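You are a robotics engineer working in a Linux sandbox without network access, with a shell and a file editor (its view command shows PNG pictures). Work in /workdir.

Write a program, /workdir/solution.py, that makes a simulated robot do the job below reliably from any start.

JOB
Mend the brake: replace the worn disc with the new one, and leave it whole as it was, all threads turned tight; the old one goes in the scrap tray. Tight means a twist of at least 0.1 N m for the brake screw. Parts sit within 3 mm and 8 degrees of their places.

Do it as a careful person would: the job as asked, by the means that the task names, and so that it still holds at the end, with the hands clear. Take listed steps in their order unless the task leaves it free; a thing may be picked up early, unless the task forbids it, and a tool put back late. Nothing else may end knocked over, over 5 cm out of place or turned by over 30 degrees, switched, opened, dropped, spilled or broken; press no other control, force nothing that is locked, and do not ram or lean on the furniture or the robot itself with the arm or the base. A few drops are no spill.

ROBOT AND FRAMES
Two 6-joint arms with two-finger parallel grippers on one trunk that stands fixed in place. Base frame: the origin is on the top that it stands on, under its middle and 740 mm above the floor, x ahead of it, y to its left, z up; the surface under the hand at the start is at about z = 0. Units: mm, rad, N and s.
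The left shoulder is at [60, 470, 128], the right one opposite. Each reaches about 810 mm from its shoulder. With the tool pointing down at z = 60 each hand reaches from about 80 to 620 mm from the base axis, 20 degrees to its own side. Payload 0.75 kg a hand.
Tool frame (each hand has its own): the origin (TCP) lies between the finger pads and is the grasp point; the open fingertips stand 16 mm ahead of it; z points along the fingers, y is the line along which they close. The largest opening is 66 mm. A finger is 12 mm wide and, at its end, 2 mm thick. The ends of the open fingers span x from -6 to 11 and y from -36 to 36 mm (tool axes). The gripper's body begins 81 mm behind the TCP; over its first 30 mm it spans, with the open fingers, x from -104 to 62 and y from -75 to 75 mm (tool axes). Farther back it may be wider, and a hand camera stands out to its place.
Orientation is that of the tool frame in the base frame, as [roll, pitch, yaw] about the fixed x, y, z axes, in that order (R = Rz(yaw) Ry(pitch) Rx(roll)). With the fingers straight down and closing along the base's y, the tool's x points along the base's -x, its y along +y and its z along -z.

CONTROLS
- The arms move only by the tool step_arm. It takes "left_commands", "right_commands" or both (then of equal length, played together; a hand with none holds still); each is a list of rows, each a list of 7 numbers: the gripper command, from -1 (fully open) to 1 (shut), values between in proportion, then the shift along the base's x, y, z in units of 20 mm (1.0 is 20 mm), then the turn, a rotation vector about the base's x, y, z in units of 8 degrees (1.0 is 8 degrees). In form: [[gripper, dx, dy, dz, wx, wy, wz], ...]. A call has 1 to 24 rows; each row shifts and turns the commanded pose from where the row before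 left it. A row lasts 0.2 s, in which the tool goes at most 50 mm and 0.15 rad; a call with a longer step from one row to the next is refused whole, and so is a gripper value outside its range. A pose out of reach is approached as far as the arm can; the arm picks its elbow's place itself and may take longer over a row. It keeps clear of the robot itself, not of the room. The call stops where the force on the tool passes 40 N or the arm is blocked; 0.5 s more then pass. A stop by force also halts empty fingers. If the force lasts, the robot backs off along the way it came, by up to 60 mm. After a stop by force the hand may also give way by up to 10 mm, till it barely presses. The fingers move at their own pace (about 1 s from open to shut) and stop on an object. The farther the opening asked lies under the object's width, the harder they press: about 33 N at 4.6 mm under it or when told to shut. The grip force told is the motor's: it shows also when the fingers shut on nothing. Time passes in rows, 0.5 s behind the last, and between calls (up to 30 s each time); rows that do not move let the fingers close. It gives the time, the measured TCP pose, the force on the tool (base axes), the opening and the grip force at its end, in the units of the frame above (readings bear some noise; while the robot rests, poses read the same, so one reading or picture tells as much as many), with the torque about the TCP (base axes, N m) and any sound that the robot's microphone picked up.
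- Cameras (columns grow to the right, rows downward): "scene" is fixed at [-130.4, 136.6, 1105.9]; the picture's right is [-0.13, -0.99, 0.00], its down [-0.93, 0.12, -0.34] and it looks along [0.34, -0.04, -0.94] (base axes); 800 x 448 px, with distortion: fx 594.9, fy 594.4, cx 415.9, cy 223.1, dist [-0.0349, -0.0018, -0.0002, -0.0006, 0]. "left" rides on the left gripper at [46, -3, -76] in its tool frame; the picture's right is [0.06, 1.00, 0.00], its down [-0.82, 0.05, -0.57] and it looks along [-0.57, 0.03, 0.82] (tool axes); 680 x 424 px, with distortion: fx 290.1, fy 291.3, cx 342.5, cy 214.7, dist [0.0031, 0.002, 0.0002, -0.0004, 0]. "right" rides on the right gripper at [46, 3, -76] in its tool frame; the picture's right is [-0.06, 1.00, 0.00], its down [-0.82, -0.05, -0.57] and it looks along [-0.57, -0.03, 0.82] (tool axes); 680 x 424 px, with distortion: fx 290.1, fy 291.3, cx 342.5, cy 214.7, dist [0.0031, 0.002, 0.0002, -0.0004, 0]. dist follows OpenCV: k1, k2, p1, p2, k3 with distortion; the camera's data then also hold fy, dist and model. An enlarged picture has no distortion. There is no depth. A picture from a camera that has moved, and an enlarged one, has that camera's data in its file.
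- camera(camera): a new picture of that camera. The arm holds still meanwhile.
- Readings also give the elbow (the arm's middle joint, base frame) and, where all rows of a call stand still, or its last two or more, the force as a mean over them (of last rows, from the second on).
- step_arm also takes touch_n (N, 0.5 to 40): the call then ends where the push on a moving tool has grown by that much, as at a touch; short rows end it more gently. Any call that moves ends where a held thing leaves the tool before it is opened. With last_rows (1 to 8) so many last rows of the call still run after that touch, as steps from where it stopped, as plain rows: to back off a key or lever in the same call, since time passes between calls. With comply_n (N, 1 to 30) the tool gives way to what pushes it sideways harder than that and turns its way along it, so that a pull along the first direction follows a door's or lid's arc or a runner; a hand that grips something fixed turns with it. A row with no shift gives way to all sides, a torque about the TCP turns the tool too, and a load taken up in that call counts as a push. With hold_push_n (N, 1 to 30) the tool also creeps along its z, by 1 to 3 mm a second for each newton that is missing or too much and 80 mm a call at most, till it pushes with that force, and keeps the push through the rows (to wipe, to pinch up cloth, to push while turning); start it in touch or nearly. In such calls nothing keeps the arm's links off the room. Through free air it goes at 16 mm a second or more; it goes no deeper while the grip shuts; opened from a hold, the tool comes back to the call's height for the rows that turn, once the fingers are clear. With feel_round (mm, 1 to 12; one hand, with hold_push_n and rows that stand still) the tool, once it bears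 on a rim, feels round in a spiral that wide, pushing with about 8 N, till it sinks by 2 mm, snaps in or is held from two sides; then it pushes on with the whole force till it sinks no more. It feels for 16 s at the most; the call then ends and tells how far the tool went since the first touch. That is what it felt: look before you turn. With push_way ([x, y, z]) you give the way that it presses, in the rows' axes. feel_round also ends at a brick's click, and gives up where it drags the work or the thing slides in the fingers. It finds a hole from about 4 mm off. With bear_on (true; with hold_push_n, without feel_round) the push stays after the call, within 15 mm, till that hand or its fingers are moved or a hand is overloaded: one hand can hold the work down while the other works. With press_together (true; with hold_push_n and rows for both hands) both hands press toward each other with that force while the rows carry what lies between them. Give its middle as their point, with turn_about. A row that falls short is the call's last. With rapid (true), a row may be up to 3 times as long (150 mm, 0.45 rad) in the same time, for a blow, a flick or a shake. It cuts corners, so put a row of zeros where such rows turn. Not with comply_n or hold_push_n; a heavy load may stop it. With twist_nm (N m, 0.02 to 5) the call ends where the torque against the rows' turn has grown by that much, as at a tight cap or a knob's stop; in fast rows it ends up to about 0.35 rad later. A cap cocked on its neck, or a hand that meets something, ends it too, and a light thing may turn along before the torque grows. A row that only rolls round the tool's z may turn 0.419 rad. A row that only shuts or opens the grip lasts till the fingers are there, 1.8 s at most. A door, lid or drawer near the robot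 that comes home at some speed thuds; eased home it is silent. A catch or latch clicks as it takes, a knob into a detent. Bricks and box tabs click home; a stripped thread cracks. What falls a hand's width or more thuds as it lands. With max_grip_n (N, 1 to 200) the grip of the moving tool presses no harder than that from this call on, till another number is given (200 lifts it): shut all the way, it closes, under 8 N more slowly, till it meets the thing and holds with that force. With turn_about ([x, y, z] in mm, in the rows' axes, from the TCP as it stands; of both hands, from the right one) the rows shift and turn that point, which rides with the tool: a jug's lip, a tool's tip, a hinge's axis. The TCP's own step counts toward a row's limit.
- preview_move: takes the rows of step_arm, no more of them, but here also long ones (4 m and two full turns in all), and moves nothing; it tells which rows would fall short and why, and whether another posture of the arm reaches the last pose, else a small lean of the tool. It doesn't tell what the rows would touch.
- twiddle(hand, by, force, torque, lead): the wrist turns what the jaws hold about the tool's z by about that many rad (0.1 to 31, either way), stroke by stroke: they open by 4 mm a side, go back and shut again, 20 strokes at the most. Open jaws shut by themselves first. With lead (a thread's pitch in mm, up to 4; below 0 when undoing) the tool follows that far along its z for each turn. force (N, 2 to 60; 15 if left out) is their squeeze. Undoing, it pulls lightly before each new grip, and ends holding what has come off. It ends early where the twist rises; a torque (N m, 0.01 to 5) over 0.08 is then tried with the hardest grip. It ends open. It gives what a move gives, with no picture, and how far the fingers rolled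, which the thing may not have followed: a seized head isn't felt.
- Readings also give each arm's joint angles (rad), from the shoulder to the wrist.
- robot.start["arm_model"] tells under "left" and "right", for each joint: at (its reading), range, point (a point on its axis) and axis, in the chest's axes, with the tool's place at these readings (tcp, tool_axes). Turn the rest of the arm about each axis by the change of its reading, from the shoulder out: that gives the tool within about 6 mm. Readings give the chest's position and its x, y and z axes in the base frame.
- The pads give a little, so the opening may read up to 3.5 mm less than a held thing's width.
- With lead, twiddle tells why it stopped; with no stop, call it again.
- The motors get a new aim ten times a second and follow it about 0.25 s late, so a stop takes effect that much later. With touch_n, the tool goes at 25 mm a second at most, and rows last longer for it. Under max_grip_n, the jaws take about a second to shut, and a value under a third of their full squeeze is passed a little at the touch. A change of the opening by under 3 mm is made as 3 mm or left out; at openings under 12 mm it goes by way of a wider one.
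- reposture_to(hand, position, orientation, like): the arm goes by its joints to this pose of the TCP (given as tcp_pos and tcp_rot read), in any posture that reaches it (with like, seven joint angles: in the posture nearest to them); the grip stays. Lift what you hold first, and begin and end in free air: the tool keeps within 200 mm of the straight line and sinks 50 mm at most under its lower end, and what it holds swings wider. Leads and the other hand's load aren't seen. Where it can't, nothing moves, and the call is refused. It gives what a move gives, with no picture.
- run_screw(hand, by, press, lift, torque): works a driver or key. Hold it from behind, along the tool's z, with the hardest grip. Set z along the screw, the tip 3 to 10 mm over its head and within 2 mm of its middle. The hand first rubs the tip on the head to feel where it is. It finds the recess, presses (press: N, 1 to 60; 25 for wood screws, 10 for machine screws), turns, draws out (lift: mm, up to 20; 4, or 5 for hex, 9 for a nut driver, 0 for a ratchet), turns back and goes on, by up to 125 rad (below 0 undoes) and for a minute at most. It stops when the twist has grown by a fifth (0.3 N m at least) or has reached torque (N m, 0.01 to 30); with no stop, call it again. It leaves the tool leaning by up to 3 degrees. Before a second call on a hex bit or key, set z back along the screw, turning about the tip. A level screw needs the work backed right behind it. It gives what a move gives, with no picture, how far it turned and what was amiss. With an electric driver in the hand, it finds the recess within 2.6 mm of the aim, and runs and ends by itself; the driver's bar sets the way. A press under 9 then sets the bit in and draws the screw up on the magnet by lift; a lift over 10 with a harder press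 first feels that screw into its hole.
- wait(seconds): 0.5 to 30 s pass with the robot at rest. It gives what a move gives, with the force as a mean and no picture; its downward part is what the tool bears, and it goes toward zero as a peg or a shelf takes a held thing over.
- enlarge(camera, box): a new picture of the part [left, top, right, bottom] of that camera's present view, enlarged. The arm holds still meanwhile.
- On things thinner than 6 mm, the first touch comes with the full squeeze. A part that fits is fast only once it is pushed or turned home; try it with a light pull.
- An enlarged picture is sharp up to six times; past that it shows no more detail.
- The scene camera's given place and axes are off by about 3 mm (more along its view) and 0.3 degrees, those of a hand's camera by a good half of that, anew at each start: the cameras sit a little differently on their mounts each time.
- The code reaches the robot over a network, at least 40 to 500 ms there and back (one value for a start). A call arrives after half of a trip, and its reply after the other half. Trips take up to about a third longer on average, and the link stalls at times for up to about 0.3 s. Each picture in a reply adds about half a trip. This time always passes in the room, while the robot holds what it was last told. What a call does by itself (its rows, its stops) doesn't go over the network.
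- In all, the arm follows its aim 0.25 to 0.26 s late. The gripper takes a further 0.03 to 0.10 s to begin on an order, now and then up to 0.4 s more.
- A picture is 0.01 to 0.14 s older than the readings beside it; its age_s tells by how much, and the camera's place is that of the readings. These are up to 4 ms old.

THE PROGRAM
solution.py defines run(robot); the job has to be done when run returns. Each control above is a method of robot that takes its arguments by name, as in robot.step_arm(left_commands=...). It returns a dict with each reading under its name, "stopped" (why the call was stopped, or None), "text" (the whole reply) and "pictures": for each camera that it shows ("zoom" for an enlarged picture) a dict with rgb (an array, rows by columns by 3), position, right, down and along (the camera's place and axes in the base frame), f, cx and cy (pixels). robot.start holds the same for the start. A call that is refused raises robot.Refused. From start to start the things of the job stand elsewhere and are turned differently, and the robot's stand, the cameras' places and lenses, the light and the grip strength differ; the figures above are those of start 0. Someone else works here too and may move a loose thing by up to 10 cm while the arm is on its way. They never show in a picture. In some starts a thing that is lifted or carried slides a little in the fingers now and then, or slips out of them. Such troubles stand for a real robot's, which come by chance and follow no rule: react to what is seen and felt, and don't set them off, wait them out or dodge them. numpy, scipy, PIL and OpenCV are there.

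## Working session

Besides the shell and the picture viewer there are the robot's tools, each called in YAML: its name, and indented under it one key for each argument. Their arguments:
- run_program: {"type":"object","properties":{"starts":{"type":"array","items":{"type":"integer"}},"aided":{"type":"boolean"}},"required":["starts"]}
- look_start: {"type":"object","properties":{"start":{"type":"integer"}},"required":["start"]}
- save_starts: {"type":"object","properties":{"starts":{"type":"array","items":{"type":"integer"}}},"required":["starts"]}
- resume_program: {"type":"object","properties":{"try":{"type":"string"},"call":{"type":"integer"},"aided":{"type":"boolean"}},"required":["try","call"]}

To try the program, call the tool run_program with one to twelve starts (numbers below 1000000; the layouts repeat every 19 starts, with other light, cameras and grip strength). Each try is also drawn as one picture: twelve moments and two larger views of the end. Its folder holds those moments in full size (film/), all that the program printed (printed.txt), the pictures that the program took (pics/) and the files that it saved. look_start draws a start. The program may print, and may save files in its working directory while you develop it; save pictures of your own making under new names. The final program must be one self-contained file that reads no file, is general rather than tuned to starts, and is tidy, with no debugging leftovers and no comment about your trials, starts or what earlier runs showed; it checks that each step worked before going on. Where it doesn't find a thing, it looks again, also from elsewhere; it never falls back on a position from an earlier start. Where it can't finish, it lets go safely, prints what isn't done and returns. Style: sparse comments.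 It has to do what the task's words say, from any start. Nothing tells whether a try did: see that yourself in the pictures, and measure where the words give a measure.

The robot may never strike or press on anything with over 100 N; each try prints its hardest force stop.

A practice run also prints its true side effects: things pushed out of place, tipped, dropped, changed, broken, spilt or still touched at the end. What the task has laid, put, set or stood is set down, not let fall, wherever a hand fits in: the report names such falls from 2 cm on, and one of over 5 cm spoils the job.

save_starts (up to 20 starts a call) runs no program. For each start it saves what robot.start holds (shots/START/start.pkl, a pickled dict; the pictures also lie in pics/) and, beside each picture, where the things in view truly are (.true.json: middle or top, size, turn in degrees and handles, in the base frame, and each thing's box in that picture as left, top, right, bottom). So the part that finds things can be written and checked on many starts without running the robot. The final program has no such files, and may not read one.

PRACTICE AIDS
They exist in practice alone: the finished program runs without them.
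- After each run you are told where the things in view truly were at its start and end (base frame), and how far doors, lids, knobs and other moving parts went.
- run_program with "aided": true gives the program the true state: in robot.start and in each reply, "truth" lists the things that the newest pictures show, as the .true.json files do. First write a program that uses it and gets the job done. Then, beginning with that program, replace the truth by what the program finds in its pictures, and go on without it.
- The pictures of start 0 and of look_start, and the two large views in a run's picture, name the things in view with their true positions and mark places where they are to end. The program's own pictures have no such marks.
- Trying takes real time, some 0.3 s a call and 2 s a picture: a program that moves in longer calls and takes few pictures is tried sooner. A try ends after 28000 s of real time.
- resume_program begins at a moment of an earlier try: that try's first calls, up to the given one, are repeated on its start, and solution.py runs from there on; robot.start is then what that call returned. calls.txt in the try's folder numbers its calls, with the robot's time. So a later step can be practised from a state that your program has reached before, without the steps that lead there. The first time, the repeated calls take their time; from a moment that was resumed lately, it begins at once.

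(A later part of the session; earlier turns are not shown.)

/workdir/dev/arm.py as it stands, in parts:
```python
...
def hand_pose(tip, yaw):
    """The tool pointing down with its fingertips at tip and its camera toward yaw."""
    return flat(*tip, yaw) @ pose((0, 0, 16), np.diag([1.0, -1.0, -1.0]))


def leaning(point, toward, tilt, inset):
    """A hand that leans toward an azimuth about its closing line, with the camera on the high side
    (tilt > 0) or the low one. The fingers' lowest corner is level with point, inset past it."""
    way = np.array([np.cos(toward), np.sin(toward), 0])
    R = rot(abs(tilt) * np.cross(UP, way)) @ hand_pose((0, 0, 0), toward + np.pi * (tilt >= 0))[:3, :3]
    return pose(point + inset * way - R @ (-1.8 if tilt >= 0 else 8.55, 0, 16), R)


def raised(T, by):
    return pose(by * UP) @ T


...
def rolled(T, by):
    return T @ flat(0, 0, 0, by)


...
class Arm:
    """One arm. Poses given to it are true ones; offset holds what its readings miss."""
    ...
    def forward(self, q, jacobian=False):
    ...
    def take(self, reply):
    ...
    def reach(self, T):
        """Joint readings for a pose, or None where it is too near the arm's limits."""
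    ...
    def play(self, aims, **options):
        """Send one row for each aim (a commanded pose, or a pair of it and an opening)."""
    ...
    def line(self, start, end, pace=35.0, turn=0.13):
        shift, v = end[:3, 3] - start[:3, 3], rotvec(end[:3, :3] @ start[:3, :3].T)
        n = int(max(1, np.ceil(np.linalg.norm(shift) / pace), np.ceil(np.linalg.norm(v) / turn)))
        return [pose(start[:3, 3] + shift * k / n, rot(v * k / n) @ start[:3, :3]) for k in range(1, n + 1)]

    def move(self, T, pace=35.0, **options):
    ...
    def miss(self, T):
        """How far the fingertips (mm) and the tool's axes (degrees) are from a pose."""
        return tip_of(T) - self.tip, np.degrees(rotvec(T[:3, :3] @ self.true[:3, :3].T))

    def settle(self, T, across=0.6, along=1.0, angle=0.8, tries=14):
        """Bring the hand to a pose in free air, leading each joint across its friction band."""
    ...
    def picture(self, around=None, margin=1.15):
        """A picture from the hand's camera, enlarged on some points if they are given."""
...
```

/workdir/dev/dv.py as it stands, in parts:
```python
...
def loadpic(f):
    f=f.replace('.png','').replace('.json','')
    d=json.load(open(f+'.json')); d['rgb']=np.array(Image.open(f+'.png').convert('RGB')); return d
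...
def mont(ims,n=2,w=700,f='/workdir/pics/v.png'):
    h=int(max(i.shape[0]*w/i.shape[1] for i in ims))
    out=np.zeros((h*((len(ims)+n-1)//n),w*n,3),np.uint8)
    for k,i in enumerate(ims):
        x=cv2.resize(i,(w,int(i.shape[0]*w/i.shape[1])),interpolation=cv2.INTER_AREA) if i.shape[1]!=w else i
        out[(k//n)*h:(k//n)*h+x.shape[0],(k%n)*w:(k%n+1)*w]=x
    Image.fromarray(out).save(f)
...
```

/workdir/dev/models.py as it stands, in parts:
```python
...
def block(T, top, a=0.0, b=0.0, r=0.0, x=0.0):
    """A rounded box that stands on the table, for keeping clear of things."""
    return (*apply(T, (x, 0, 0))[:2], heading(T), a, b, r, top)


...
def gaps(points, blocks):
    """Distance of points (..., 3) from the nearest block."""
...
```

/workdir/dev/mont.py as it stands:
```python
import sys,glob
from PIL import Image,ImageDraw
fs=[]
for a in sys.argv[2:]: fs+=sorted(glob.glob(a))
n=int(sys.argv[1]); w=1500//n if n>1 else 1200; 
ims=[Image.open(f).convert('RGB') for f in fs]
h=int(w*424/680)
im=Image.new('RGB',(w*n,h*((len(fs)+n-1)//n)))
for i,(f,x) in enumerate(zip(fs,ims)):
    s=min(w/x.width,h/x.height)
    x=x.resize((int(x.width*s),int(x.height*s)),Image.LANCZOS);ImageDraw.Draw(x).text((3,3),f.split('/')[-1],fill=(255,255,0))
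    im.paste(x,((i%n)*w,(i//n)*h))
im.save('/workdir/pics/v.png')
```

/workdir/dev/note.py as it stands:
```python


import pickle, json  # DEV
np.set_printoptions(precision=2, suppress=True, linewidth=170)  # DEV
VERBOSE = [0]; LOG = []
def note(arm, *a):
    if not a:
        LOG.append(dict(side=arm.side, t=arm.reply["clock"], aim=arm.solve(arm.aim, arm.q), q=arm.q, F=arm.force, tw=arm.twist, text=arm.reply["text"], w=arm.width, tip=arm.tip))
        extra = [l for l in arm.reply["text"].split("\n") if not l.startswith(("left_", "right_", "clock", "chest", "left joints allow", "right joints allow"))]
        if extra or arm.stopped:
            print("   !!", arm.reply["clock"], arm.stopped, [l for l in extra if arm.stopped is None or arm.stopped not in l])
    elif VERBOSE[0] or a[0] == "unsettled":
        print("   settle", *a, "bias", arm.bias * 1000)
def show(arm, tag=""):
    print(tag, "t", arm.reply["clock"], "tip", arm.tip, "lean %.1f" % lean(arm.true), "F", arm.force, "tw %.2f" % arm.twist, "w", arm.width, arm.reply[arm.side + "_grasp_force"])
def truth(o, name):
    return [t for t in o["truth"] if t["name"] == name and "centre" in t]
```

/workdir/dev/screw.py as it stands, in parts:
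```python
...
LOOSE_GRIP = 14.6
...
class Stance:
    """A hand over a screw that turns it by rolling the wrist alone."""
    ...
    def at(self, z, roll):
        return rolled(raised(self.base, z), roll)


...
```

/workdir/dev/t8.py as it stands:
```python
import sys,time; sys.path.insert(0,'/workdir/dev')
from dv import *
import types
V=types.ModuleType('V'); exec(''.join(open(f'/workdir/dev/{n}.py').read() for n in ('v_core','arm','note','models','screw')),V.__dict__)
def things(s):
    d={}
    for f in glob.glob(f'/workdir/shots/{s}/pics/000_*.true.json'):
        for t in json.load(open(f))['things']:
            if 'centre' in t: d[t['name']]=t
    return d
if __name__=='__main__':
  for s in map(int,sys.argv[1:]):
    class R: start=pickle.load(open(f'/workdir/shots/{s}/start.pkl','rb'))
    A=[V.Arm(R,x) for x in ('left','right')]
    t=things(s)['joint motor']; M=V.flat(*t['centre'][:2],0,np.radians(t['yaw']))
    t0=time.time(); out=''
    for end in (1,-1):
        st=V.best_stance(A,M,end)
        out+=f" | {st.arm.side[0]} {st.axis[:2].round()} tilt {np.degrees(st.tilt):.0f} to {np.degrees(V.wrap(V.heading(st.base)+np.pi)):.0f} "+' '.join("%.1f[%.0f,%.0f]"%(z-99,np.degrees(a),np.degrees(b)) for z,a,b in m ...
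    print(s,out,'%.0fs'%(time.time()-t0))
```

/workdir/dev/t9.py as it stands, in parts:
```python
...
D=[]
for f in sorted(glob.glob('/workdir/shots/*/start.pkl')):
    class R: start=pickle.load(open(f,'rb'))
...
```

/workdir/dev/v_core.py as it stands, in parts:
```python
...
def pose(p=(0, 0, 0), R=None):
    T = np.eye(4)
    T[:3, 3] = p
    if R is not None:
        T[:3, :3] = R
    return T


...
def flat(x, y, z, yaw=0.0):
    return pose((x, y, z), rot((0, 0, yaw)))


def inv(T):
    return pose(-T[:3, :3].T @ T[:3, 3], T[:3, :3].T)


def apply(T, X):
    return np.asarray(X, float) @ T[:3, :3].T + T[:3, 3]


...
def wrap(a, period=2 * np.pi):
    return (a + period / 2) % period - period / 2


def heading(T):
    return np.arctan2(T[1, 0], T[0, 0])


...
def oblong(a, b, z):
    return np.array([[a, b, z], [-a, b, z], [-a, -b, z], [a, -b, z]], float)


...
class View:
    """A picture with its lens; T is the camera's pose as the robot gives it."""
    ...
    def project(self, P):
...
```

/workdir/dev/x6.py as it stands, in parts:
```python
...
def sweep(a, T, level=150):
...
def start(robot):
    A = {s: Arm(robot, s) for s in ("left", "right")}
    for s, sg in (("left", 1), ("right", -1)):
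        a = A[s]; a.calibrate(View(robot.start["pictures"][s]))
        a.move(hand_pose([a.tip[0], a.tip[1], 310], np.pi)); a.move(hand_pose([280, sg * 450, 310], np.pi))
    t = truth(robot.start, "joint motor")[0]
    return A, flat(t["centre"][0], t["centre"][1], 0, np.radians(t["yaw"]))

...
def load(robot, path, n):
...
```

```bash
cd /workdir && cat runs/026_start1/log.txt runs/026_start20/log.txt
```

```text
[ 0. 36.] (np.float64(101.1), np.float64(0.5759586531581288), np.float64(2.6179938779914944))
start 32.9 [-0.16 -0.57 -1.7 ] -100.0 [88.0, 103.0] w 15.2 0.0 tw 0.04 [0.2 0.6 2.5] None
g200 -1 [0.12 0.03 0.08 0.04] 40.0 [-1.58  0.15 -1.01] -55.0 [89.0, 104.0] w 9.3 33.4 tw 0.04 [-1.9 -2.1  0.9] None
g200 -1 [0.1  0.07 0.09 0.08] 48.8 [-3.48  1.33 -1.  ] -18.0 [89.0, 104.0] w 9.3 32.8 tw 0.08 [-0.8 -3.6  1.7] None
g8 1 [-0.1  -0.09 -0.12 -0.13] 57.4 [-1.27  2.85 -0.7 ] -52.0 [89.0, 104.0] w 10.1 8.1 tw -0.13 [ 0.6 -1.3  7.1] None
g8 1 [-0.09 -0.14 -0.06 -0.1 ] 67.0 [-0.45 -0.47 -0.8 ] -94.0 [88.0, 103.0] w 9.9 15.9 tw -0.10 [1.8 3.8 7.3] None
g8 1 [-0.11 -0.1  -0.14 -0.13] 76.6 [-0.99  2.11 -0.71] -95.0 [88.0, 103.0] w 10.1 12.3 tw -0.13 [1.7 1.5 9.1] None
g8 1 [-0.09 -0.13 -0.13 -0.13] 86.3 [-1.08  2.   -0.9 ] -95.0 [88.0, 103.0] w 10.1 10.8 tw -0.13 [0.7 1.8 8.7] None
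g14 1 [-0.13 -0.16 -0.11 -0.12] 95.7 [-0.97  1.5  -0.9 ] -97.0 [88.0, 103.0] w 9.9 17.2 tw -0.12 [0.6 1.8 8.6] None
g14 1 [-0.1  -0.13 -0.13 -0.13] 105.3 [-0.97  1.33 -1.  ] -98.0 [88.0, 103.0] w 9.7 17.4 tw -0.13 [1.2 0.3 6.2] None
g20 1 [-0.14 -0.12 -0.13 -0.13] 114.3 [-1.27  1.04 -1.1 ] -98.0 [88.0, 103.0] w 9.7 19.2 tw -0.13 [1.3 1.9 7.7] None
g20 1 [-0.12 -0.13 -0.16 -0.06] 124.2 [-0.97  1.21 -1.2 ] -99.0 [88.0, 103.0] w 9.7 19.7 tw -0.06 [-1.3 -1.8  4.6] None
g200 1 [-0.19 -0.17 -0.17 -0.15] 133.5 [-0.88  0.96 -0.91] -105.0 [88.0, 103.0] w 9.5 32.7 tw -0.15 [0.8 2.2 6.4] None
g200 1 [-0.19 -0.09 -0.19 -0.16] 142.6 [-1.07  1.4  -1.2 ] -106.0 [88.0, 103.0] w 9.5 33.0 tw -0.16 [1.6 1.5 7.2] None
g200 1 [-0.19 -0.18 -0.18 -0.18] 152.3 [-0.77  0.94 -1.1 ] -106.0 [88.0, 103.0] w 9.5 32.6 tw -0.18 [1.7 3.6 7.6] None
[ 0. 36.] (np.float64(101.1), np.float64(0.5759586531581288), np.float64(2.6179938779914944))
start 37.2 [ 0.2   0.53 -1.68] -100.0 [88.0, 103.0] w 14.7 0.1 tw -0.06 [ 1.9  1.6 -0.9] None
g200 -1 [0.07 0.07 0.15 0.05] 45.6 [-0.65 -0.21 -1.31] -56.0 [89.0, 104.0] w 9.1 28.1 tw 0.05 [0.7 1.2 0.2] None
g200 -1 [0.13 0.08 0.05 0.06] 55.9 [-0.15 -0.64 -1.71] -10.0 [89.0, 104.0] w 9.1 27.6 tw 0.06 [0.2 1.2 0. ] None
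g8 1 [-0.09 -0.08 -0.07 -0.1 ] 66.3 [-0.27  0.05 -1.62] -55.0 [89.0, 104.0] w 9.4 14.1 tw -0.10 [3.9 4.1 3.8] None
g8 1 [-0.08 -0.09 -0.11 -0.13] 76.7 [-0.6   0.51 -2.03] -96.0 [88.0, 103.0] w 9.4 15.2 tw -0.13 [2.7 4.1 3.7] None
g8 1 [-0.1  -0.08 -0.08 -0.08] 87.7 [-1.73 -0.92 -4.34] -96.0 [88.0, 103.0] w 0.0 21.4 tw -0.08 [3.9 4.6 5.4] None
g8 1 [-0.05 -0.09 -0.1  -0.08] 97.9 [-1.67  0.11 -4.36] -96.0 [88.0, 103.0] w 0.0 21.8 tw -0.08 [2.7 3.  6.5] None
g14 1 [-0.08 -0.1  -0.06 -0.06] 108.3 [-1.8  -0.6  -4.22] -96.0 [88.0, 103.0] w 0.0 13.9 tw -0.06 [1.4 3.1 3.3] None
g14 1 [-0.11 -0.06 -0.05 -0.09] 119.9 [-2.03 -0.23 -4.33] -96.0 [88.0, 103.0] w 0.0 8.6 tw -0.09 [3.3 3.5 5.5] None
g20 1 [-0.1  -0.08 -0.04 -0.1 ] 130.6 [-2.73  0.17 -4.23] -96.0 [88.0, 103.0] w 0.0 21.6 tw -0.10 [3.6 1.8 4.9] None
g20 1 [-0.09 -0.05 -0.05 -0.06] 141.3 [-1.55 -0.   -4.55] -96.0 [88.0, 103.0] w 0.0 22.5 tw -0.06 [2.4 2.7 4.2] None
g200 1 [-0.09 -0.09 -0.09 -0.08] 151.3 [-0.7  -0.39 -4.33] -96.0 [88.0, 103.0] w 0.0 21.8 tw -0.08 [2.  2.4 3.5] None
g200 1 [-0.18 -0.18 -0.09 -0.19] 161.7 [-0.94  3.82 -2.24] -107.0 [88.0, 103.0] w 7.5 27.9 tw -0.19 [1.4 0.  5.7] None
g200 1 [-0.08 -0.1  -0.06 -0.07] 171.7 [-2.42  0.61 -4.33] -107.0 [88.0, 103.0] w 0.0 21.7 tw -0.07 [1.4 2.8 3. ] None
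```

```bash
cd /workdir && cat > dev/x9.py <<'E'
def run(robot):
    A, (M, base, mid) = load(robot, "026_start1/over", 1); a = A["right"]
    f = open("log.txt", "w")
    st = Stance(a, M, 1, 0, 0); st.base = base
    def report(tag):
        r = robot.camera(camera="right")
        s = min(truth(r, "brake screw"), key=lambda t: np.linalg.norm(t["centre"][:2] - st.axis[:2]))
        print(tag, a.reply["clock"], a.miss(st.at(99, mid))[0], s["yaw"], s["foot_top_z"], "w", a.width, a.reply["right_grasp_force"], "tw %.2f" % a.twist, a.force, a.stopped, file=f, flush=True)
    N = a.aim; report("start")
    def stroke(sign, lim, n=24):
        a.play([(rolled(N, -sign * 0.25), LOOSE_GRIP), (rolled(N, -sign * 0.2), LOOSE_GRIP), (rolled(N, -sign * 0.2), 0)])
        q0 = a.q[5]
        a.play([(rolled(N, sign * (-0.2 + 0.018 * k)), 0) for k in range(1, n + 1)], twist_nm=lim)
        report("lim %.2f %d dq %.1f" % (lim, sign, np.degrees(a.q[5] - q0)))
        a.play([(a.aim, LOOSE_GRIP)] + a.line(a.aim, N))
    for lim in (0.04, 0.06, 0.08, 0.1, 0.12): stroke(-1, lim)
    for lim in (0.04, 0.04, 0.04, 0.04, 0.06, 0.08, 0.1, 0.12, 0.14, 0.16, 0.18): stroke(1, lim)
    for tq in (0.1, 0.3):
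        r = robot.twiddle(hand="right", by=0.6, force=60, torque=tq, lead=1.0); a.take(r); report("twiddle")
        print([l for l in r["text"].split("\n") if not l.startswith(("left_", "right_", "clock", "chest"))], file=f)
E
cat dev/v_core.py dev/arm.py dev/note.py dev/models.py dev/screw.py dev/x6.py dev/x9.py > solution.py
```

```text
(no output)
```

resume_program:
  try: "026_start1"
  call: 24
  aided: true

```text
start 1: the program crashed; ended at 70 s after 16 calls; force stops 0; side effects: br screw1 is still touched; picture: runs/027_start1/film.png
truly, at the start (base frame, mm): joint motor middle [253.0, -59.0, 52.0], turned -100.0 degrees; new disc middle [9.0, 98.0, 10.0], turned -153.0 degrees; pressure plate middle [253.0, -59.0, 88.0], turned -100.0 degrees; green magnet housing middle [253.0, -59.0, 102.0], turned -100.0 degrees; brake screw middle [259.0, -26.0, 96.0], turned -100.0 degrees; brake screw middle [248.0, -93.0, 96.0], turned -100.0 degrees; scrap tray top [133.0, -247.0, 4.0], turned -110.0 degrees; brake leaflet middle [470.0, 19.0, 133.0], turned -83.0 degrees; cross screwdriver middle [205.0, 253.0, 24.0], turned -78.0 degrees; scrap tray middle [133.0, -247.0, 15.0], turned -110.0 degrees; repair board middle [127.0, 236.0, 9.0], turned -78.0 degrees
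truly, at the end (base frame, mm): joint motor middle [253.0, -59.0, 52.0], turned -100.0 degrees; new disc middle [9.0, 98.0, 10.0], turned -153.0 degrees; pressure plate middle [253.0, -59.0, 88.0], turned -100.0 degrees; green magnet housing middle [253.0, -59.0, 102.0], turned -100.0 degrees; worn disc middle [253.0, -59.0, 80.0], turned -100.0 degrees; scrap tray top [133.0, -247.0, 4.0], turned -110.0 degrees; scrap tray middle [133.0, -247.0, 15.0], turned -110.0 degrees; brake leaflet middle [470.0, 19.0, 133.0], turned -83.0 degrees; cross screwdriver middle [205.0, 253.0, 24.0], turned -78.0 degrees; repair board middle [127.0, 236.0, 9.0], turned -78.0 degrees; red hose plug middle [147.0, 692.0, 16.0], turned 0.0 degrees
   !! 69.5 stopped in row 22 (right hand): the held thing left the tool; the commanded pose is now the measured one []
Traceback (most recent call last):
  File "solution.py", line 723, in run
    for lim in (0.04, 0.06, 0.08, 0.1, 0.12): stroke(-1, lim)
                                              ~~~~~~^^^^^^^^^
  File "solution.py", line 721, in stroke
    report("lim %.2f %d dq %.1f" % (lim, sign, np.degrees(a.q[5] - q0)))
    ~~~~~~^^^^^^^^^^^^^^^^^^^^^^^^^^^^^^^^^^^^^^^^^^^^^^^^^^^^^^^^^^^^^^
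  File "solution.py", line 714, in report
    s = min(truth(r, "brake screw"), key=lambda t: np.linalg.norm(t["centre"][:2] - st.axis[:2]))
ValueError: min() iterable argument is empty
```

```bash
cd /workdir && cat runs/027_start1/log.txt
```

```text
start 32.9 [-0.15 -0.58 -1.7 ] -100.0 [88.0, 103.0] w 15.2 0.1 tw 0.06 [-0.5  0.   1.3] None
lim 0.04 -1 dq -24.7 41.7 [-1.47  0.55 -0.9 ] -75.0 [88.0, 103.0] w 9.5 33.3 tw 0.06 [-1.3 -1.8  1.6] None
lim 0.06 -1 dq -24.3 50.2 [-2.82  1.59 -0.82] -53.0 [89.0, 104.0] w 9.5 33.3 tw 0.06 [1.1 1.1 4.2] None
lim 0.08 -1 dq -24.7 61.2 [-3.18  1.96 -1.05] -28.0 [89.0, 104.0] w 9.3 33.3 tw 0.06 [ 0.3 -1.7  1.2] None
```

```bash
cd /workdir && cat > dev/x9.py <<'E'
def run(robot):
    A, (M, base, mid) = load(robot, "026_start1/over", 1); a = A["right"]
    f = open("log.txt", "w")
    st = Stance(a, M, 1, 0, 0); st.base = base
    def report(tag):
        r = robot.camera(camera="right")
        s = [t for t in truth(r, "brake screw") if np.linalg.norm(t["centre"][:2] - st.axis[:2]) < 9] + [dict(yaw=None, foot_top_z=None)]
        print(tag, a.reply["clock"], a.miss(st.at(99, mid))[0], s[0]["yaw"], "w", a.width, a.reply["right_grasp_force"], "tw %.2f" % a.twist, a.force, a.stopped, file=f, flush=True)
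    def stroke(sign, lim, n=24):
        a.settle(st.at(100.5, mid) @ pose((-1.0, 0, 0)), 0.8, 0.8, 2.0, 6); N = a.aim
        a.play([(rolled(N, -sign * 0.25), LOOSE_GRIP), (rolled(N, -sign * 0.2), LOOSE_GRIP), (rolled(N, -sign * 0.2), 0)])
        q0 = a.q[5]
        a.play([(rolled(N, sign * (-0.2 + 0.018 * k)), 0) for k in range(1, n + 1)], twist_nm=lim)
        report("lim %.2f %d dq %.1f" % (lim, sign, np.degrees(a.q[5] - q0)))
        a.play([(a.aim, LOOSE_GRIP)] + a.line(a.aim, N))
    stroke(-1, 0.02); stroke(-1, 0.03)
    for lim in (0.03, 0.03, 0.04, 0.06, 0.08, 0.1, 0.12, 0.14, 0.16): stroke(1, lim)
    a.settle(st.at(100.5, mid) @ pose((-1.0, 0, 0)), 0.8, 0.8, 2.0, 6); a.picture(apply(M, oblong(15, 15, 100) + [34, 0, 0]))
    for tq in (0.1, 0.3):
        r = robot.twiddle(hand="right", by=0.6, force=60, torque=tq, lead=1.0); a.take(r); report("twiddle")
        print([l for l in r["text"].split("\n") if not l.startswith(("left_", "right_", "clock", "chest"))], file=f)
E
cat dev/v_core.py dev/arm.py dev/note.py dev/models.py dev/screw.py dev/x6.py dev/x9.py > solution.py
```

```text
(no output)
```

resume_program:
  try: "026_start1"
  call: 24
  aided: true

```text
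start 1: the program ran to its end; ended at 182 s after 63 calls; force stops 0; side effects: none; picture: runs/028_start1/film.png
truly, at the start (base frame, mm): joint motor middle [253.0, -59.0, 52.0], turned -100.0 degrees; new disc middle [9.0, 98.0, 10.0], turned -153.0 degrees; pressure plate middle [253.0, -59.0, 88.0], turned -100.0 degrees; green magnet housing middle [253.0, -59.0, 102.0], turned -100.0 degrees; brake screw middle [259.0, -26.0, 96.0], turned -100.0 degrees; brake screw middle [248.0, -93.0, 96.0], turned -100.0 degrees; scrap tray top [133.0, -247.0, 4.0], turned -110.0 degrees; brake leaflet middle [470.0, 19.0, 133.0], turned -83.0 degrees; cross screwdriver middle [205.0, 253.0, 24.0], turned -78.0 degrees; scrap tray middle [133.0, -247.0, 15.0], turned -110.0 degrees; repair board middle [127.0, 236.0, 9.0], turned -78.0 degrees
truly, at the end (base frame, mm): joint motor middle [253.0, -60.0, 52.0], turned -100.0 degrees; new disc middle [9.0, 98.0, 10.0], turned -153.0 degrees; pressure plate middle [253.0, -60.0, 88.0], turned -100.0 degrees; green magnet housing middle [253.0, -60.0, 102.0], turned -100.0 degrees; brake screw middle [259.0, -26.0, 96.0], turned -100.0 degrees; brake screw middle [248.0, -93.0, 96.0], turned -118.0 degrees; worn disc middle [253.0, -60.0, 80.0], turned -100.0 degrees; scrap tray top [133.0, -247.0, 4.0], turned -110.0 degrees; scrap tray middle [133.0, -247.0, 15.0], turned -110.0 degrees; brake leaflet middle [470.0, 19.0, 133.0], turned -83.0 degrees; repair board middle [127.0, 236.0, 9.0], turned -78.0 degrees; cross screwdriver middle [205.0, 253.0, 24.0], turned -78.0 degrees; red hose plug middle [147.0, 692.0, 16.0], turned 0.0 degrees; green hose plug middle [106.0, 692.0, 16.0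], turned 0.0 degrees
   !! 35.7 stopped in row 3 (right hand): the torque grew by the amount asked; the commanded pose is now the measured one []
   !! 98.7 stopped in row 12 (right hand): the torque grew by the amount asked; the commanded pose is now the measured one []
   !! 110.6 stopped in row 11 (right hand): the torque grew by the amount asked; the commanded pose is now the measured one []
```

```bash
cd /workdir && cat runs/028_start1/log.txt
```

```text
lim 0.02 -1 dq -1.4 35.7 [-1.29  1.1  -1.01] -98.0 w 9.5 33.0 tw -0.14 [-1.2 -1.1 -0.3] stopped in row 3 (right hand): the torque grew by the amount asked; the commanded pose is now the measured one
lim 0.03 -1 dq -25.0 50.0 [ 0.03 -1.12 -1.85] -72.0 w 9.1 32.5 tw 0.08 [2.4 3.4 0.7] None
lim 0.03 1 dq 25.1 64.1 [ 0.45 -2.95 -1.79] -94.0 w 8.9 33.2 tw -0.10 [-0.3  0.6  1.6] None
lim 0.03 1 dq 25.2 75.1 [-0.71 -0.22 -2.37] -103.0 w 8.9 32.5 tw -0.07 [ 1.2 -0.1  0.2] None
lim 0.04 1 dq 24.7 88.8 [-0.02 -1.99 -1.73] -111.0 w 9.1 33.2 tw -0.06 [ 0.7 -0.7  3.4] None
lim 0.06 1 dq 10.8 98.7 [-0.41 -0.54 -1.97] -112.0 w 9.1 32.9 tw 0.04 [-1.2 -2.1 -1.1] stopped in row 12 (right hand): the torque grew by the amount asked; the commanded pose is now the measured one
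lim 0.08 1 dq 10.2 110.6 [ 0.13 -1.02 -1.95] -113.0 w 9.1 32.7 tw 0.06 [-1.2 -1.7 -0.3] stopped in row 11 (right hand): the torque grew by the amount asked; the commanded pose is now the measured one
lim 0.10 1 dq 24.8 122.7 [-0.32 -0.73 -2.23] -114.0 w 9.1 32.7 tw -0.13 [3.2 6.9 1.9] None
lim 0.12 1 dq 25.0 137.2 [-0.16 -1.18 -2.35] -115.0 w 9.1 33.3 tw -0.11 [ 0.2 -0.8 -0.4] None
lim 0.14 1 dq 24.9 150.7 [-0.54 -0.43 -1.65] -116.0 w 9.3 33.5 tw -0.12 [-0.5 -3.7 -0.4] None
lim 0.16 1 dq 25.0 160.9 [-0.12 -1.23 -1.84] -118.0 w 9.3 32.8 tw -0.15 [-0.6 -1.8  0.2] None
twiddle 175.9 [-0.04 -1.2  -1.8 ] -118.0 w 16.1 0.0 tw 0.04 [-1.15 -1.05  0.08] the twist at the wrist rose to the torque asked for
['fingers rolled: 0.367', 'strokes: 2', 'stopped: the twist at the wrist rose to the torque asked for']
twiddle 181.7 [-0.87 -2.2  -1.61] -118.0 w 16.1 0.1 tw -0.05 [0.48 0.56 0.51] None
['fingers rolled: 0.593', 'strokes: 1']
```

```bash
cd /workdir
cat > dev/x10.py <<'E'
def run(robot):
    A, M = start(robot); a = A["left"]
    print(a.limits)
    t = truth(robot.start, "cross screwdriver")[0]; print(t)
    D = flat(*t["centre"], np.radians(t["yaw"]))
    yaw = heading(D)
    for along, yw, z in ((-45, yaw + np.pi, 90), (-45, yaw + np.pi / 2, 70), (90, yaw + np.pi / 2, 45)):
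        p = apply(D, (along, 0, 0)); p[2] = z
        T = hand_pose(p, yw)
        if a.reach(T) is None: print("no reach", along); continue
        sweep(a, T); a.picture()
        a.picture(apply(D, oblong(105, 20, 0) if along < 0 else oblong(10, 10, 0) + (92, 0, -5)), 1.3)
    a.move(raised(a.true, 100))
E
cat dev/v_core.py dev/arm.py dev/note.py dev/models.py dev/screw.py dev/x6.py dev/x10.py > solution.py
```

```text
(no output)
```

run_program:
  starts: [1]
  aided: true

```text
start 1: the program ran to its end; ended at 23 s after 17 calls; force stops 0; side effects: none; picture: runs/029_start1/film.png
truly, at the start (base frame, mm): joint motor middle [253.0, -59.0, 52.0], turned -100.0 degrees; new disc middle [9.0, 98.0, 10.0], turned -153.0 degrees; pressure plate middle [253.0, -59.0, 88.0], turned -100.0 degrees; green magnet housing middle [253.0, -59.0, 102.0], turned -100.0 degrees; brake screw middle [259.0, -26.0, 96.0], turned -100.0 degrees; brake screw middle [248.0, -93.0, 96.0], turned -100.0 degrees; scrap tray top [133.0, -247.0, 4.0], turned -110.0 degrees; brake leaflet middle [470.0, 19.0, 133.0], turned -83.0 degrees; cross screwdriver middle [205.0, 253.0, 24.0], turned -78.0 degrees; scrap tray middle [133.0, -247.0, 15.0], turned -110.0 degrees; repair board middle [127.0, 236.0, 9.0], turned -78.0 degrees
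truly, at the end (base frame, mm): joint motor middle [253.0, -59.0, 52.0], turned -100.0 degrees; new disc middle [9.0, 98.0, 10.0], turned -153.0 degrees; pressure plate middle [253.0, -59.0, 88.0], turned -100.0 degrees; green magnet housing middle [253.0, -59.0, 102.0], turned -100.0 degrees; scrap tray top [133.0, -247.0, 4.0], turned -110.0 degrees; cross screwdriver middle [205.0, 253.0, 24.0], turned -78.0 degrees; repair board middle [127.0, 236.0, 9.0], turned -78.0 degrees; brake leaflet middle [470.0, 19.0, 133.0], turned -83.0 degrees; scrap tray middle [133.0, -247.0, 15.0], turned -110.0 degrees
[[-3.05  3.05]
 [-1.82  1.22]
 [ 0.03  3.11]
 [-3.05  3.05]
 [-1.83  2.2 ]
 [-3.05  3.05]]
{'name': 'cross screwdriver', 'centre': [205.0, 253.0, 24.0], 'size': [204.0, 34.0, 31.0], 'yaw': -78.0, 'tilt': 0, 'foot_top_z': [9.0, 40.0], 'handles': [[193.0, 308.0, 24.0]]}
```

```bash
cd /workdir && ls runs/029_start1/pics/*.png; python3 dev/mont.py 2 "runs/029_start1/pics/0[01][1-9]_*.png" "runs/029_start1/pics/0[12]0_*.png"
```

```text
runs/029_start1/pics/000_left.png
runs/029_start1/pics/000_right.png
runs/029_start1/pics/000_scene.png
runs/029_start1/pics/009_left.png
runs/029_start1/pics/010_zoom.png
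runs/029_start1/pics/014_left.png
runs/029_start1/pics/015_zoom.png
runs/029_start1/pics/019_left.png
runs/029_start1/pics/020_zoom.png
```

View /workdir/pics/v.png

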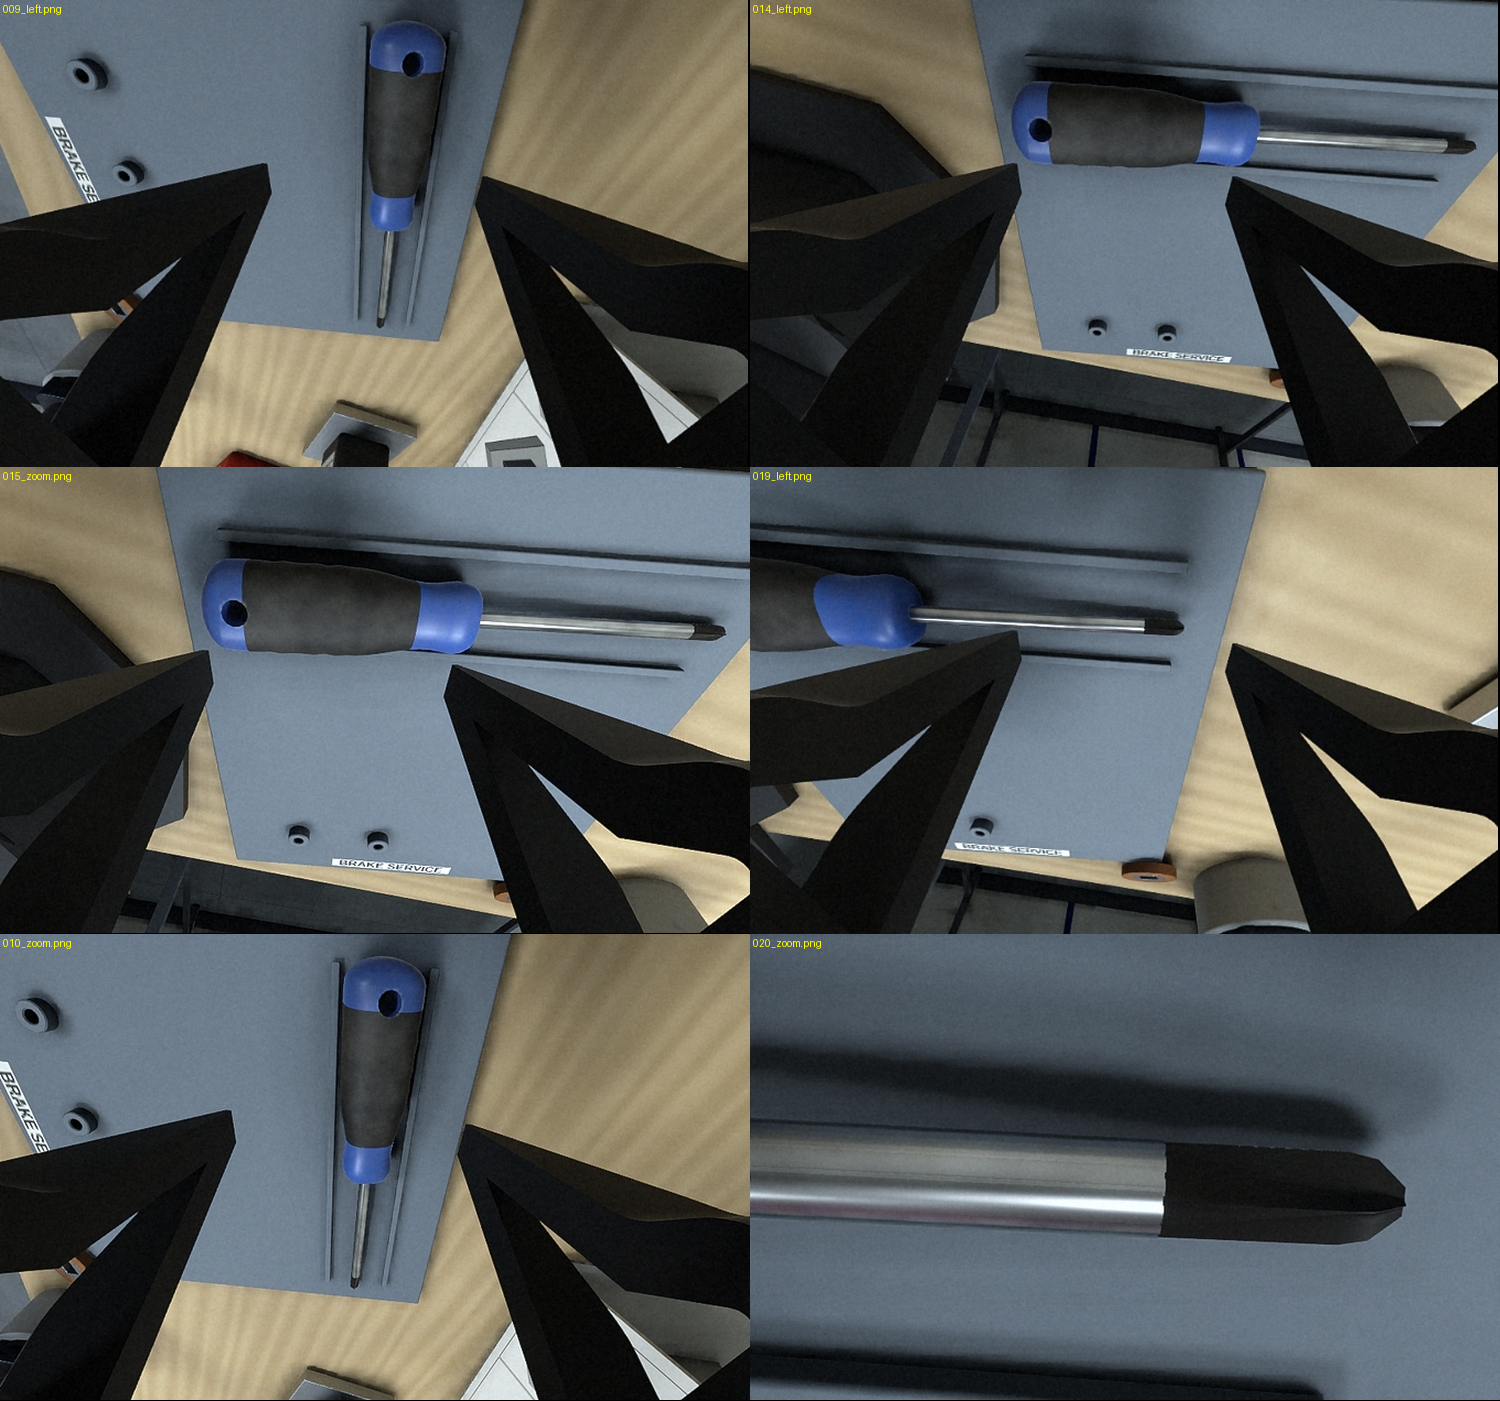

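```bash
cd /workdir && cat > dev/t10.py <<'E'
from t8 import *
import collections
# gather true things for every layout from all shots
L=collections.defaultdict(dict)
for d in glob.glob('/workdir/shots/*'):
    s=int(d.split('/')[-1]); th=things(s)
    m=th['joint motor']
    lay=min(range(19),key=lambda k:np.linalg.norm(np.subtract(things(k)['joint motor']['centre'],m['centre'])))
    L[lay].update(th); L[lay].setdefault('starts',[]).append(s)
pickle.dump(dict(L),open('/workdir/dev/layouts.pkl','wb'))
for k in range(19):
    g=lambda n:(tuple(int(x) for x in L[k][n]['centre'][:2]),int(L[k][n]['yaw'])) if n in L[k] else None
    print(k,sorted(L[k]['starts']),'M',g('joint motor'),'L',g('brake leaflet'),'S',g('cross screwdriver'),'B',g('repair board'),'D',g('new disc'))
E
python3 dev/t10.py; python3 - <<'E'
import pickle,numpy as np
np.set_printoptions(precision=1,suppress=True,linewidth=150)
s=pickle.load(open('/workdir/shots/1/start.pkl','rb'))
m=s['arm_model']['left']
for k in m: print(k,np.array(m[k]).tolist())
E
```

```text
0 [0, 19] M ((146, -77), -109) L None S ((205, 261), -78) B ((127, 245), -78) D ((15, 154), -54)
1 [1, 20, 272727] M ((253, -59), -100) L ((470, 19), -83) S ((205, 253), -78) B ((127, 236), -78) D ((9, 98), -153)
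2 [2, 21] M ((189, -62), -55) L None S ((231, 270), -74) B ((154, 248), -74) D ((77, 192), -90)
3 [3, 22] M ((163, 96), 98) L None S None B None D ((177, -72), -47)
4 [4, 515151] M ((125, 18), -95) L ((379, 23), -94) S ((103, 225), -102) B ((25, 242), -102) D ((-32, 234), 162)
5 [5, 100, 4242, 5002] M ((165, -39), -108) L ((383, -84), -83) S ((153, 212), -82) B None D ((17, 151), -48)
6 [6, 31337] M ((230, 48), 139) L None S ((88, -208), 69) B ((163, -236), 69) D ((227, -175), -97)
7 [7, 70003] M ((144, 2), -140) L ((398, -69), -94) S ((181, 246), -81) B ((102, 233), -81) D ((39, 188), 161)
8 [8] M ((151, -54), -131) L ((439, -62), -92) S ((203, 186), -89) B None D ((25, 151), 39)
9 [9] M ((171, -14), -129) L ((446, -2), -82) S ((224, 246), -85) B ((145, 239), -85) D ((82, 196), 149)
10 [10, 2024, 999999] M ((130, 51), 68) L None S None B None D ((60, -206), 176)
11 [11] M ((240, -23), -45) L ((443, -17), -87) S ((232, 262), -81) B ((153, 249), -81) D ((97, 243), 160)
12 [12] M ((189, 84), 120) L None S ((90, -238), 93) B ((170, -233), 93) D ((290, -132), -2)
13 [13, 1001, 123456, 314159] M ((144, -50), -112) L None S ((217, 234), -93) B ((137, 238), -93) D ((92, 244), 177)
14 [14, 888] M ((143, 27), 100) L None S None B ((85, -229), 92) D ((267, -206), 119)
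15 [15, 60606] M ((173, 19), 127) L None S ((20, -239), 85) B ((100, -246), 85) D ((290, -154), -27)
16 [16] M ((153, -14), -76) L ((466, 21), -95) S ((217, 240), -82) B ((138, 228), -82) D ((14, 98), 151)
17 [17, 777, 90210] M ((179, -75), -58) L ((429, -27), -95) S ((223, 231), -88) B ((143, 228), -88) D ((12, 89), -27)
18 [18] M ((112, 29), -92) L ((450, -12), -101) S ((213, 262), -81) B ((134, 250), -81) D ((265, 15), -145)
at [0.96552, 0.66549, 0.0, 0.53774, 0.00052, 1.96105, 0.95836]
range [[-3.05433, 3.05433], [-1.81514, 1.22173], [0.0, 0.0], [0.03491, 3.10669], [-3.05433, 3.05433], [-1.8326, 2.19911], [-3.05433, 3.05433]]
point [[60.0, 470.0, -48.0], [60.0, 470.0, 0.0], [60.0, 470.0, 0.0], [192.1, 279.2, 199.3], [298.3, 125.7, 271.1], [351.4, 49.0, 307.1], [350.0, 50.9, 202.4]]
axis [[0.0, 0.0, -1.0], [0.8223, 0.5691, 0.0], [0.0, 0.0, 0.0], [0.8223, 0.5691, 0.0], [-0.531, 0.7673, -0.3594], [0.8224, 0.5689, -0.0005], [0.0133, -0.0183, 0.9997]]
slides [False, False, False, False, False, False, False]
tcp [348.8, 52.6, 107.4]
tool_axes [[-0.9999, 0.0063, 0.0126], [0.0066, 0.9998, 0.0182], [-0.0125, 0.0183, -0.9998]]
```

```bash
cd /workdir && cat > dev/t11.py <<'E'
from t8 import *
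L=pickle.load(open('/workdir/dev/layouts.pkl','rb'))
class R: start=pickle.load(open('/workdir/shots/1/start.pkl','rb'))
A={x:V.Arm(R,x) for x in ('left','right')}
def ik(a,T):
    w=V.apply(T,(0,0,-200))-a.points[1]; r,h=np.hypot(*w[:2]),w[2]; d=np.hypot(r,h)
    if d>592: return None
    g=np.arctan2(r,h); q2=g-np.arccos((305.94**2+d*d-9e4)/(2*305.94*d))-0.1974; q3=g+np.arccos((9e4+d*d-305.94**2)/(600*d))-q2
    q=np.array([a.axes[0,2]*np.arctan2(w[1],w[0]),q2,q3,0,0,0])
    F=a.forward(q); e=V.Rotation.from_matrix(F[:3,:3].T@T[:3,:3]).as_euler('ZYZ')
    s=np.sign(a.forward(q,True)[1][3:,3:].T@F[:3,:3])[[0,1,2],[2,1,2]]
    if s[1]<0: e=np.array([e[0]+np.pi,-e[1],e[2]+np.pi])
    q[3:]=V.wrap(e*s)
    return q
def body(a,T,q):
    F=V.apply(T,np.vstack([V.BODY_POINTS,[(x,y,z) for x in(-35,35) for y in(-35,35) for z in(-150,-200,-230)]]))
    return F
if __name__=='__main__':
  a=A['left']; T=a.forward(np.array([.5,.2,1.2,.7,.9,-1])); print(ik(a,T)); a=A['right']; print(ik(a,a.forward(np.array([.5,.2,1.2,.7,.9,-1]))))
  for k in range(19):
    m=L[k]['joint motor']; M=V.flat(*m['centre'][:2],0,np.radians(m['yaw'])); a=A['left' if m['yaw']<0 else 'right']
    lf=L[k].get('brake leaflet',dict(centre=[400,0],yaw=-90)) if m['yaw']<0 else None
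    blocks=[V.block(M,76,45,31),V.block(M,112,r=19),V.block(np.eye(4),900,r=50)]
    if lf:
        F=V.flat(*lf['centre'][:2],0,np.radians(lf['yaw'])); blocks+=[V.block(F,z+33,210,96*(1-z/265)) for z in range(0,265,33)]
    out=''
    for al,Ln in ((0,150),(20,150),(20,130),(40,150)):
        out+=' |'
        for end in (1,-1):
            tip=V.apply(M,(34*end,0,101)); ok=[]
            for ph in np.radians(np.arange(-180,180,3)):
                b=np.radians(90-al); way=np.array([np.cos(ph),np.sin(ph),0])
                Rm=V.leaning(np.zeros(3),ph,b,0)[:3,:3]; T=V.pose(tip+Ln*V.UP,Rm); q=ik(a,T)
                ok.append(q is not None and -1.08<q[0]<1.31 and 0.25<q[4]<2.1 and abs(q[3])<2.9 and abs(q[5])<2.97 and V.gaps(body(a,T,q),blocks).min()>12)
            ends=np.flatnonzero(np.diff(np.r_[0,ok,0])).reshape(-1,2)
            e=max(ends,key=lambda e:e[1]-e[0]) if len(ends) else (0,0)
            out+=' %4d+%3d'%(e[0]*3-180,(e[1]-e[0])*3)
    print('%2d'%k,a.side[0],out)
E
python3 dev/t11.py
```

```text
[ 0.5  0.2  1.2  0.7  0.9 -1. ]
[ 0.5  0.2  1.2  0.7  0.9 -1. ]
 0 l  |   21+ 63   36+ 60 |   24+ 57   12+ 81 |   24+ 57   12+ 81 |   36+ 39   15+ 78
 1 l  |   48+ 57   57+ 51 |   39+ 60   45+ 57 |   36+ 63   45+ 60 |   48+ 57   30+ 81
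 2 l  |   57+ 45   45+ 54 |   54+ 42   30+ 63 |   63+ 33   30+ 66 |   42+ 60   15+ 81
 3 r  |  -87+ 63  -93+ 84 |  -84+ 54  -90+ 75 |  -84+ 54  -90+ 78 |  -81+ 39  -90+ 69
 4 l  |   27+ 60   27+ 66 |   -3+ 90   -3+ 96 |   -3+ 90   -6+ 99 |    0+ 75   -9+ 99
 5 l  |   54+ 39   54+ 45 |   39+ 51   57+ 39 |   39+ 54   66+ 30 |   24+ 63    6+ 96
 6 r  |  -99+ 81 -105+ 87 |  -93+ 69  -99+ 78 |  -93+ 72  -99+ 81 |  -99+ 69 -105+ 78
 7 l  |   -3+ 90   39+ 63 |   -3+ 87   24+ 72 |   -3+ 87   24+ 72 |    0+ 72    0+102
 8 l  |   12+ 72   15+ 84 |   15+ 69    9+ 87 |   15+ 69    6+ 90 |   24+ 54   12+ 87
 9 l  |    3+ 90   42+ 60 |    9+ 84    6+ 93 |    6+ 87    3+ 96 |   12+ 78    3+102
10 r  |  -84+ 72  -84+ 90 |  -84+ 69  -81+ 87 |  -84+ 69  -81+ 87 |  -78+ 54  -66+ 69
11 l  |   66+ 42   48+ 57 |   66+ 36   36+ 63 |   72+ 30   36+ 66 |   57+ 51   12+ 93
12 r  |  -90+ 66  -99+ 84 |  -90+ 60  -93+ 75 |  -90+ 63  -93+ 75 |  -87+ 48  -99+ 75
13 l  |   12+ 72   36+ 60 |   18+ 66    3+ 90 |   15+ 69    0+ 93 |   24+ 54    6+ 87
14 r  |  -84+ 78  -93+ 93 |  -84+ 75  -90+ 93 |  -84+ 78  -90+ 93 |  -78+ 63  -90+ 96
15 r  |  -90+ 87  -99+ 93 |  -90+ 81  -96+ 93 |  -90+ 84  -96+ 96 |  -87+ 75 -102+ 99
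16 l  |    9+ 87    3+ 93 |   12+ 81    0+ 93 |    9+ 84   -3+ 96 |   18+ 75   -3+ 96
17 l  |   42+ 57   15+ 81 |   33+ 63   12+ 81 |   30+ 66    9+ 84 |   42+ 60   18+ 75
18 l  |   -3+ 87    0+ 90 |   -3+ 87   -6+ 96 |   -6+ 90   -9+ 99 |   -6+ 78  -12+ 99
```

```bash
cd /workdir && cat > dev/t12.py <<'E'
from t8 import *
ims=[]
for s in range(19):
    p=loadpic(f'/workdir/shots/{s}/pics/000_scene'); v=V.View(p)
    m=things(s)['joint motor']; c=(170,240,20) if m['yaw']<0 else (100,-240,20)
    u=v.project(V.apply(V.inv(v.T),c))[0].astype(int)
    pad=cv2.copyMakeBorder(v.rgb,100,100,100,100,0)
    ims.append(cv2.resize(pad[u[1]+30:u[1]+170,u[0]+10:u[0]+190],(300,233),interpolation=cv2.INTER_CUBIC))
mont(ims,5,300)
E
python3 dev/t12.py
```

```text
(no output)
```

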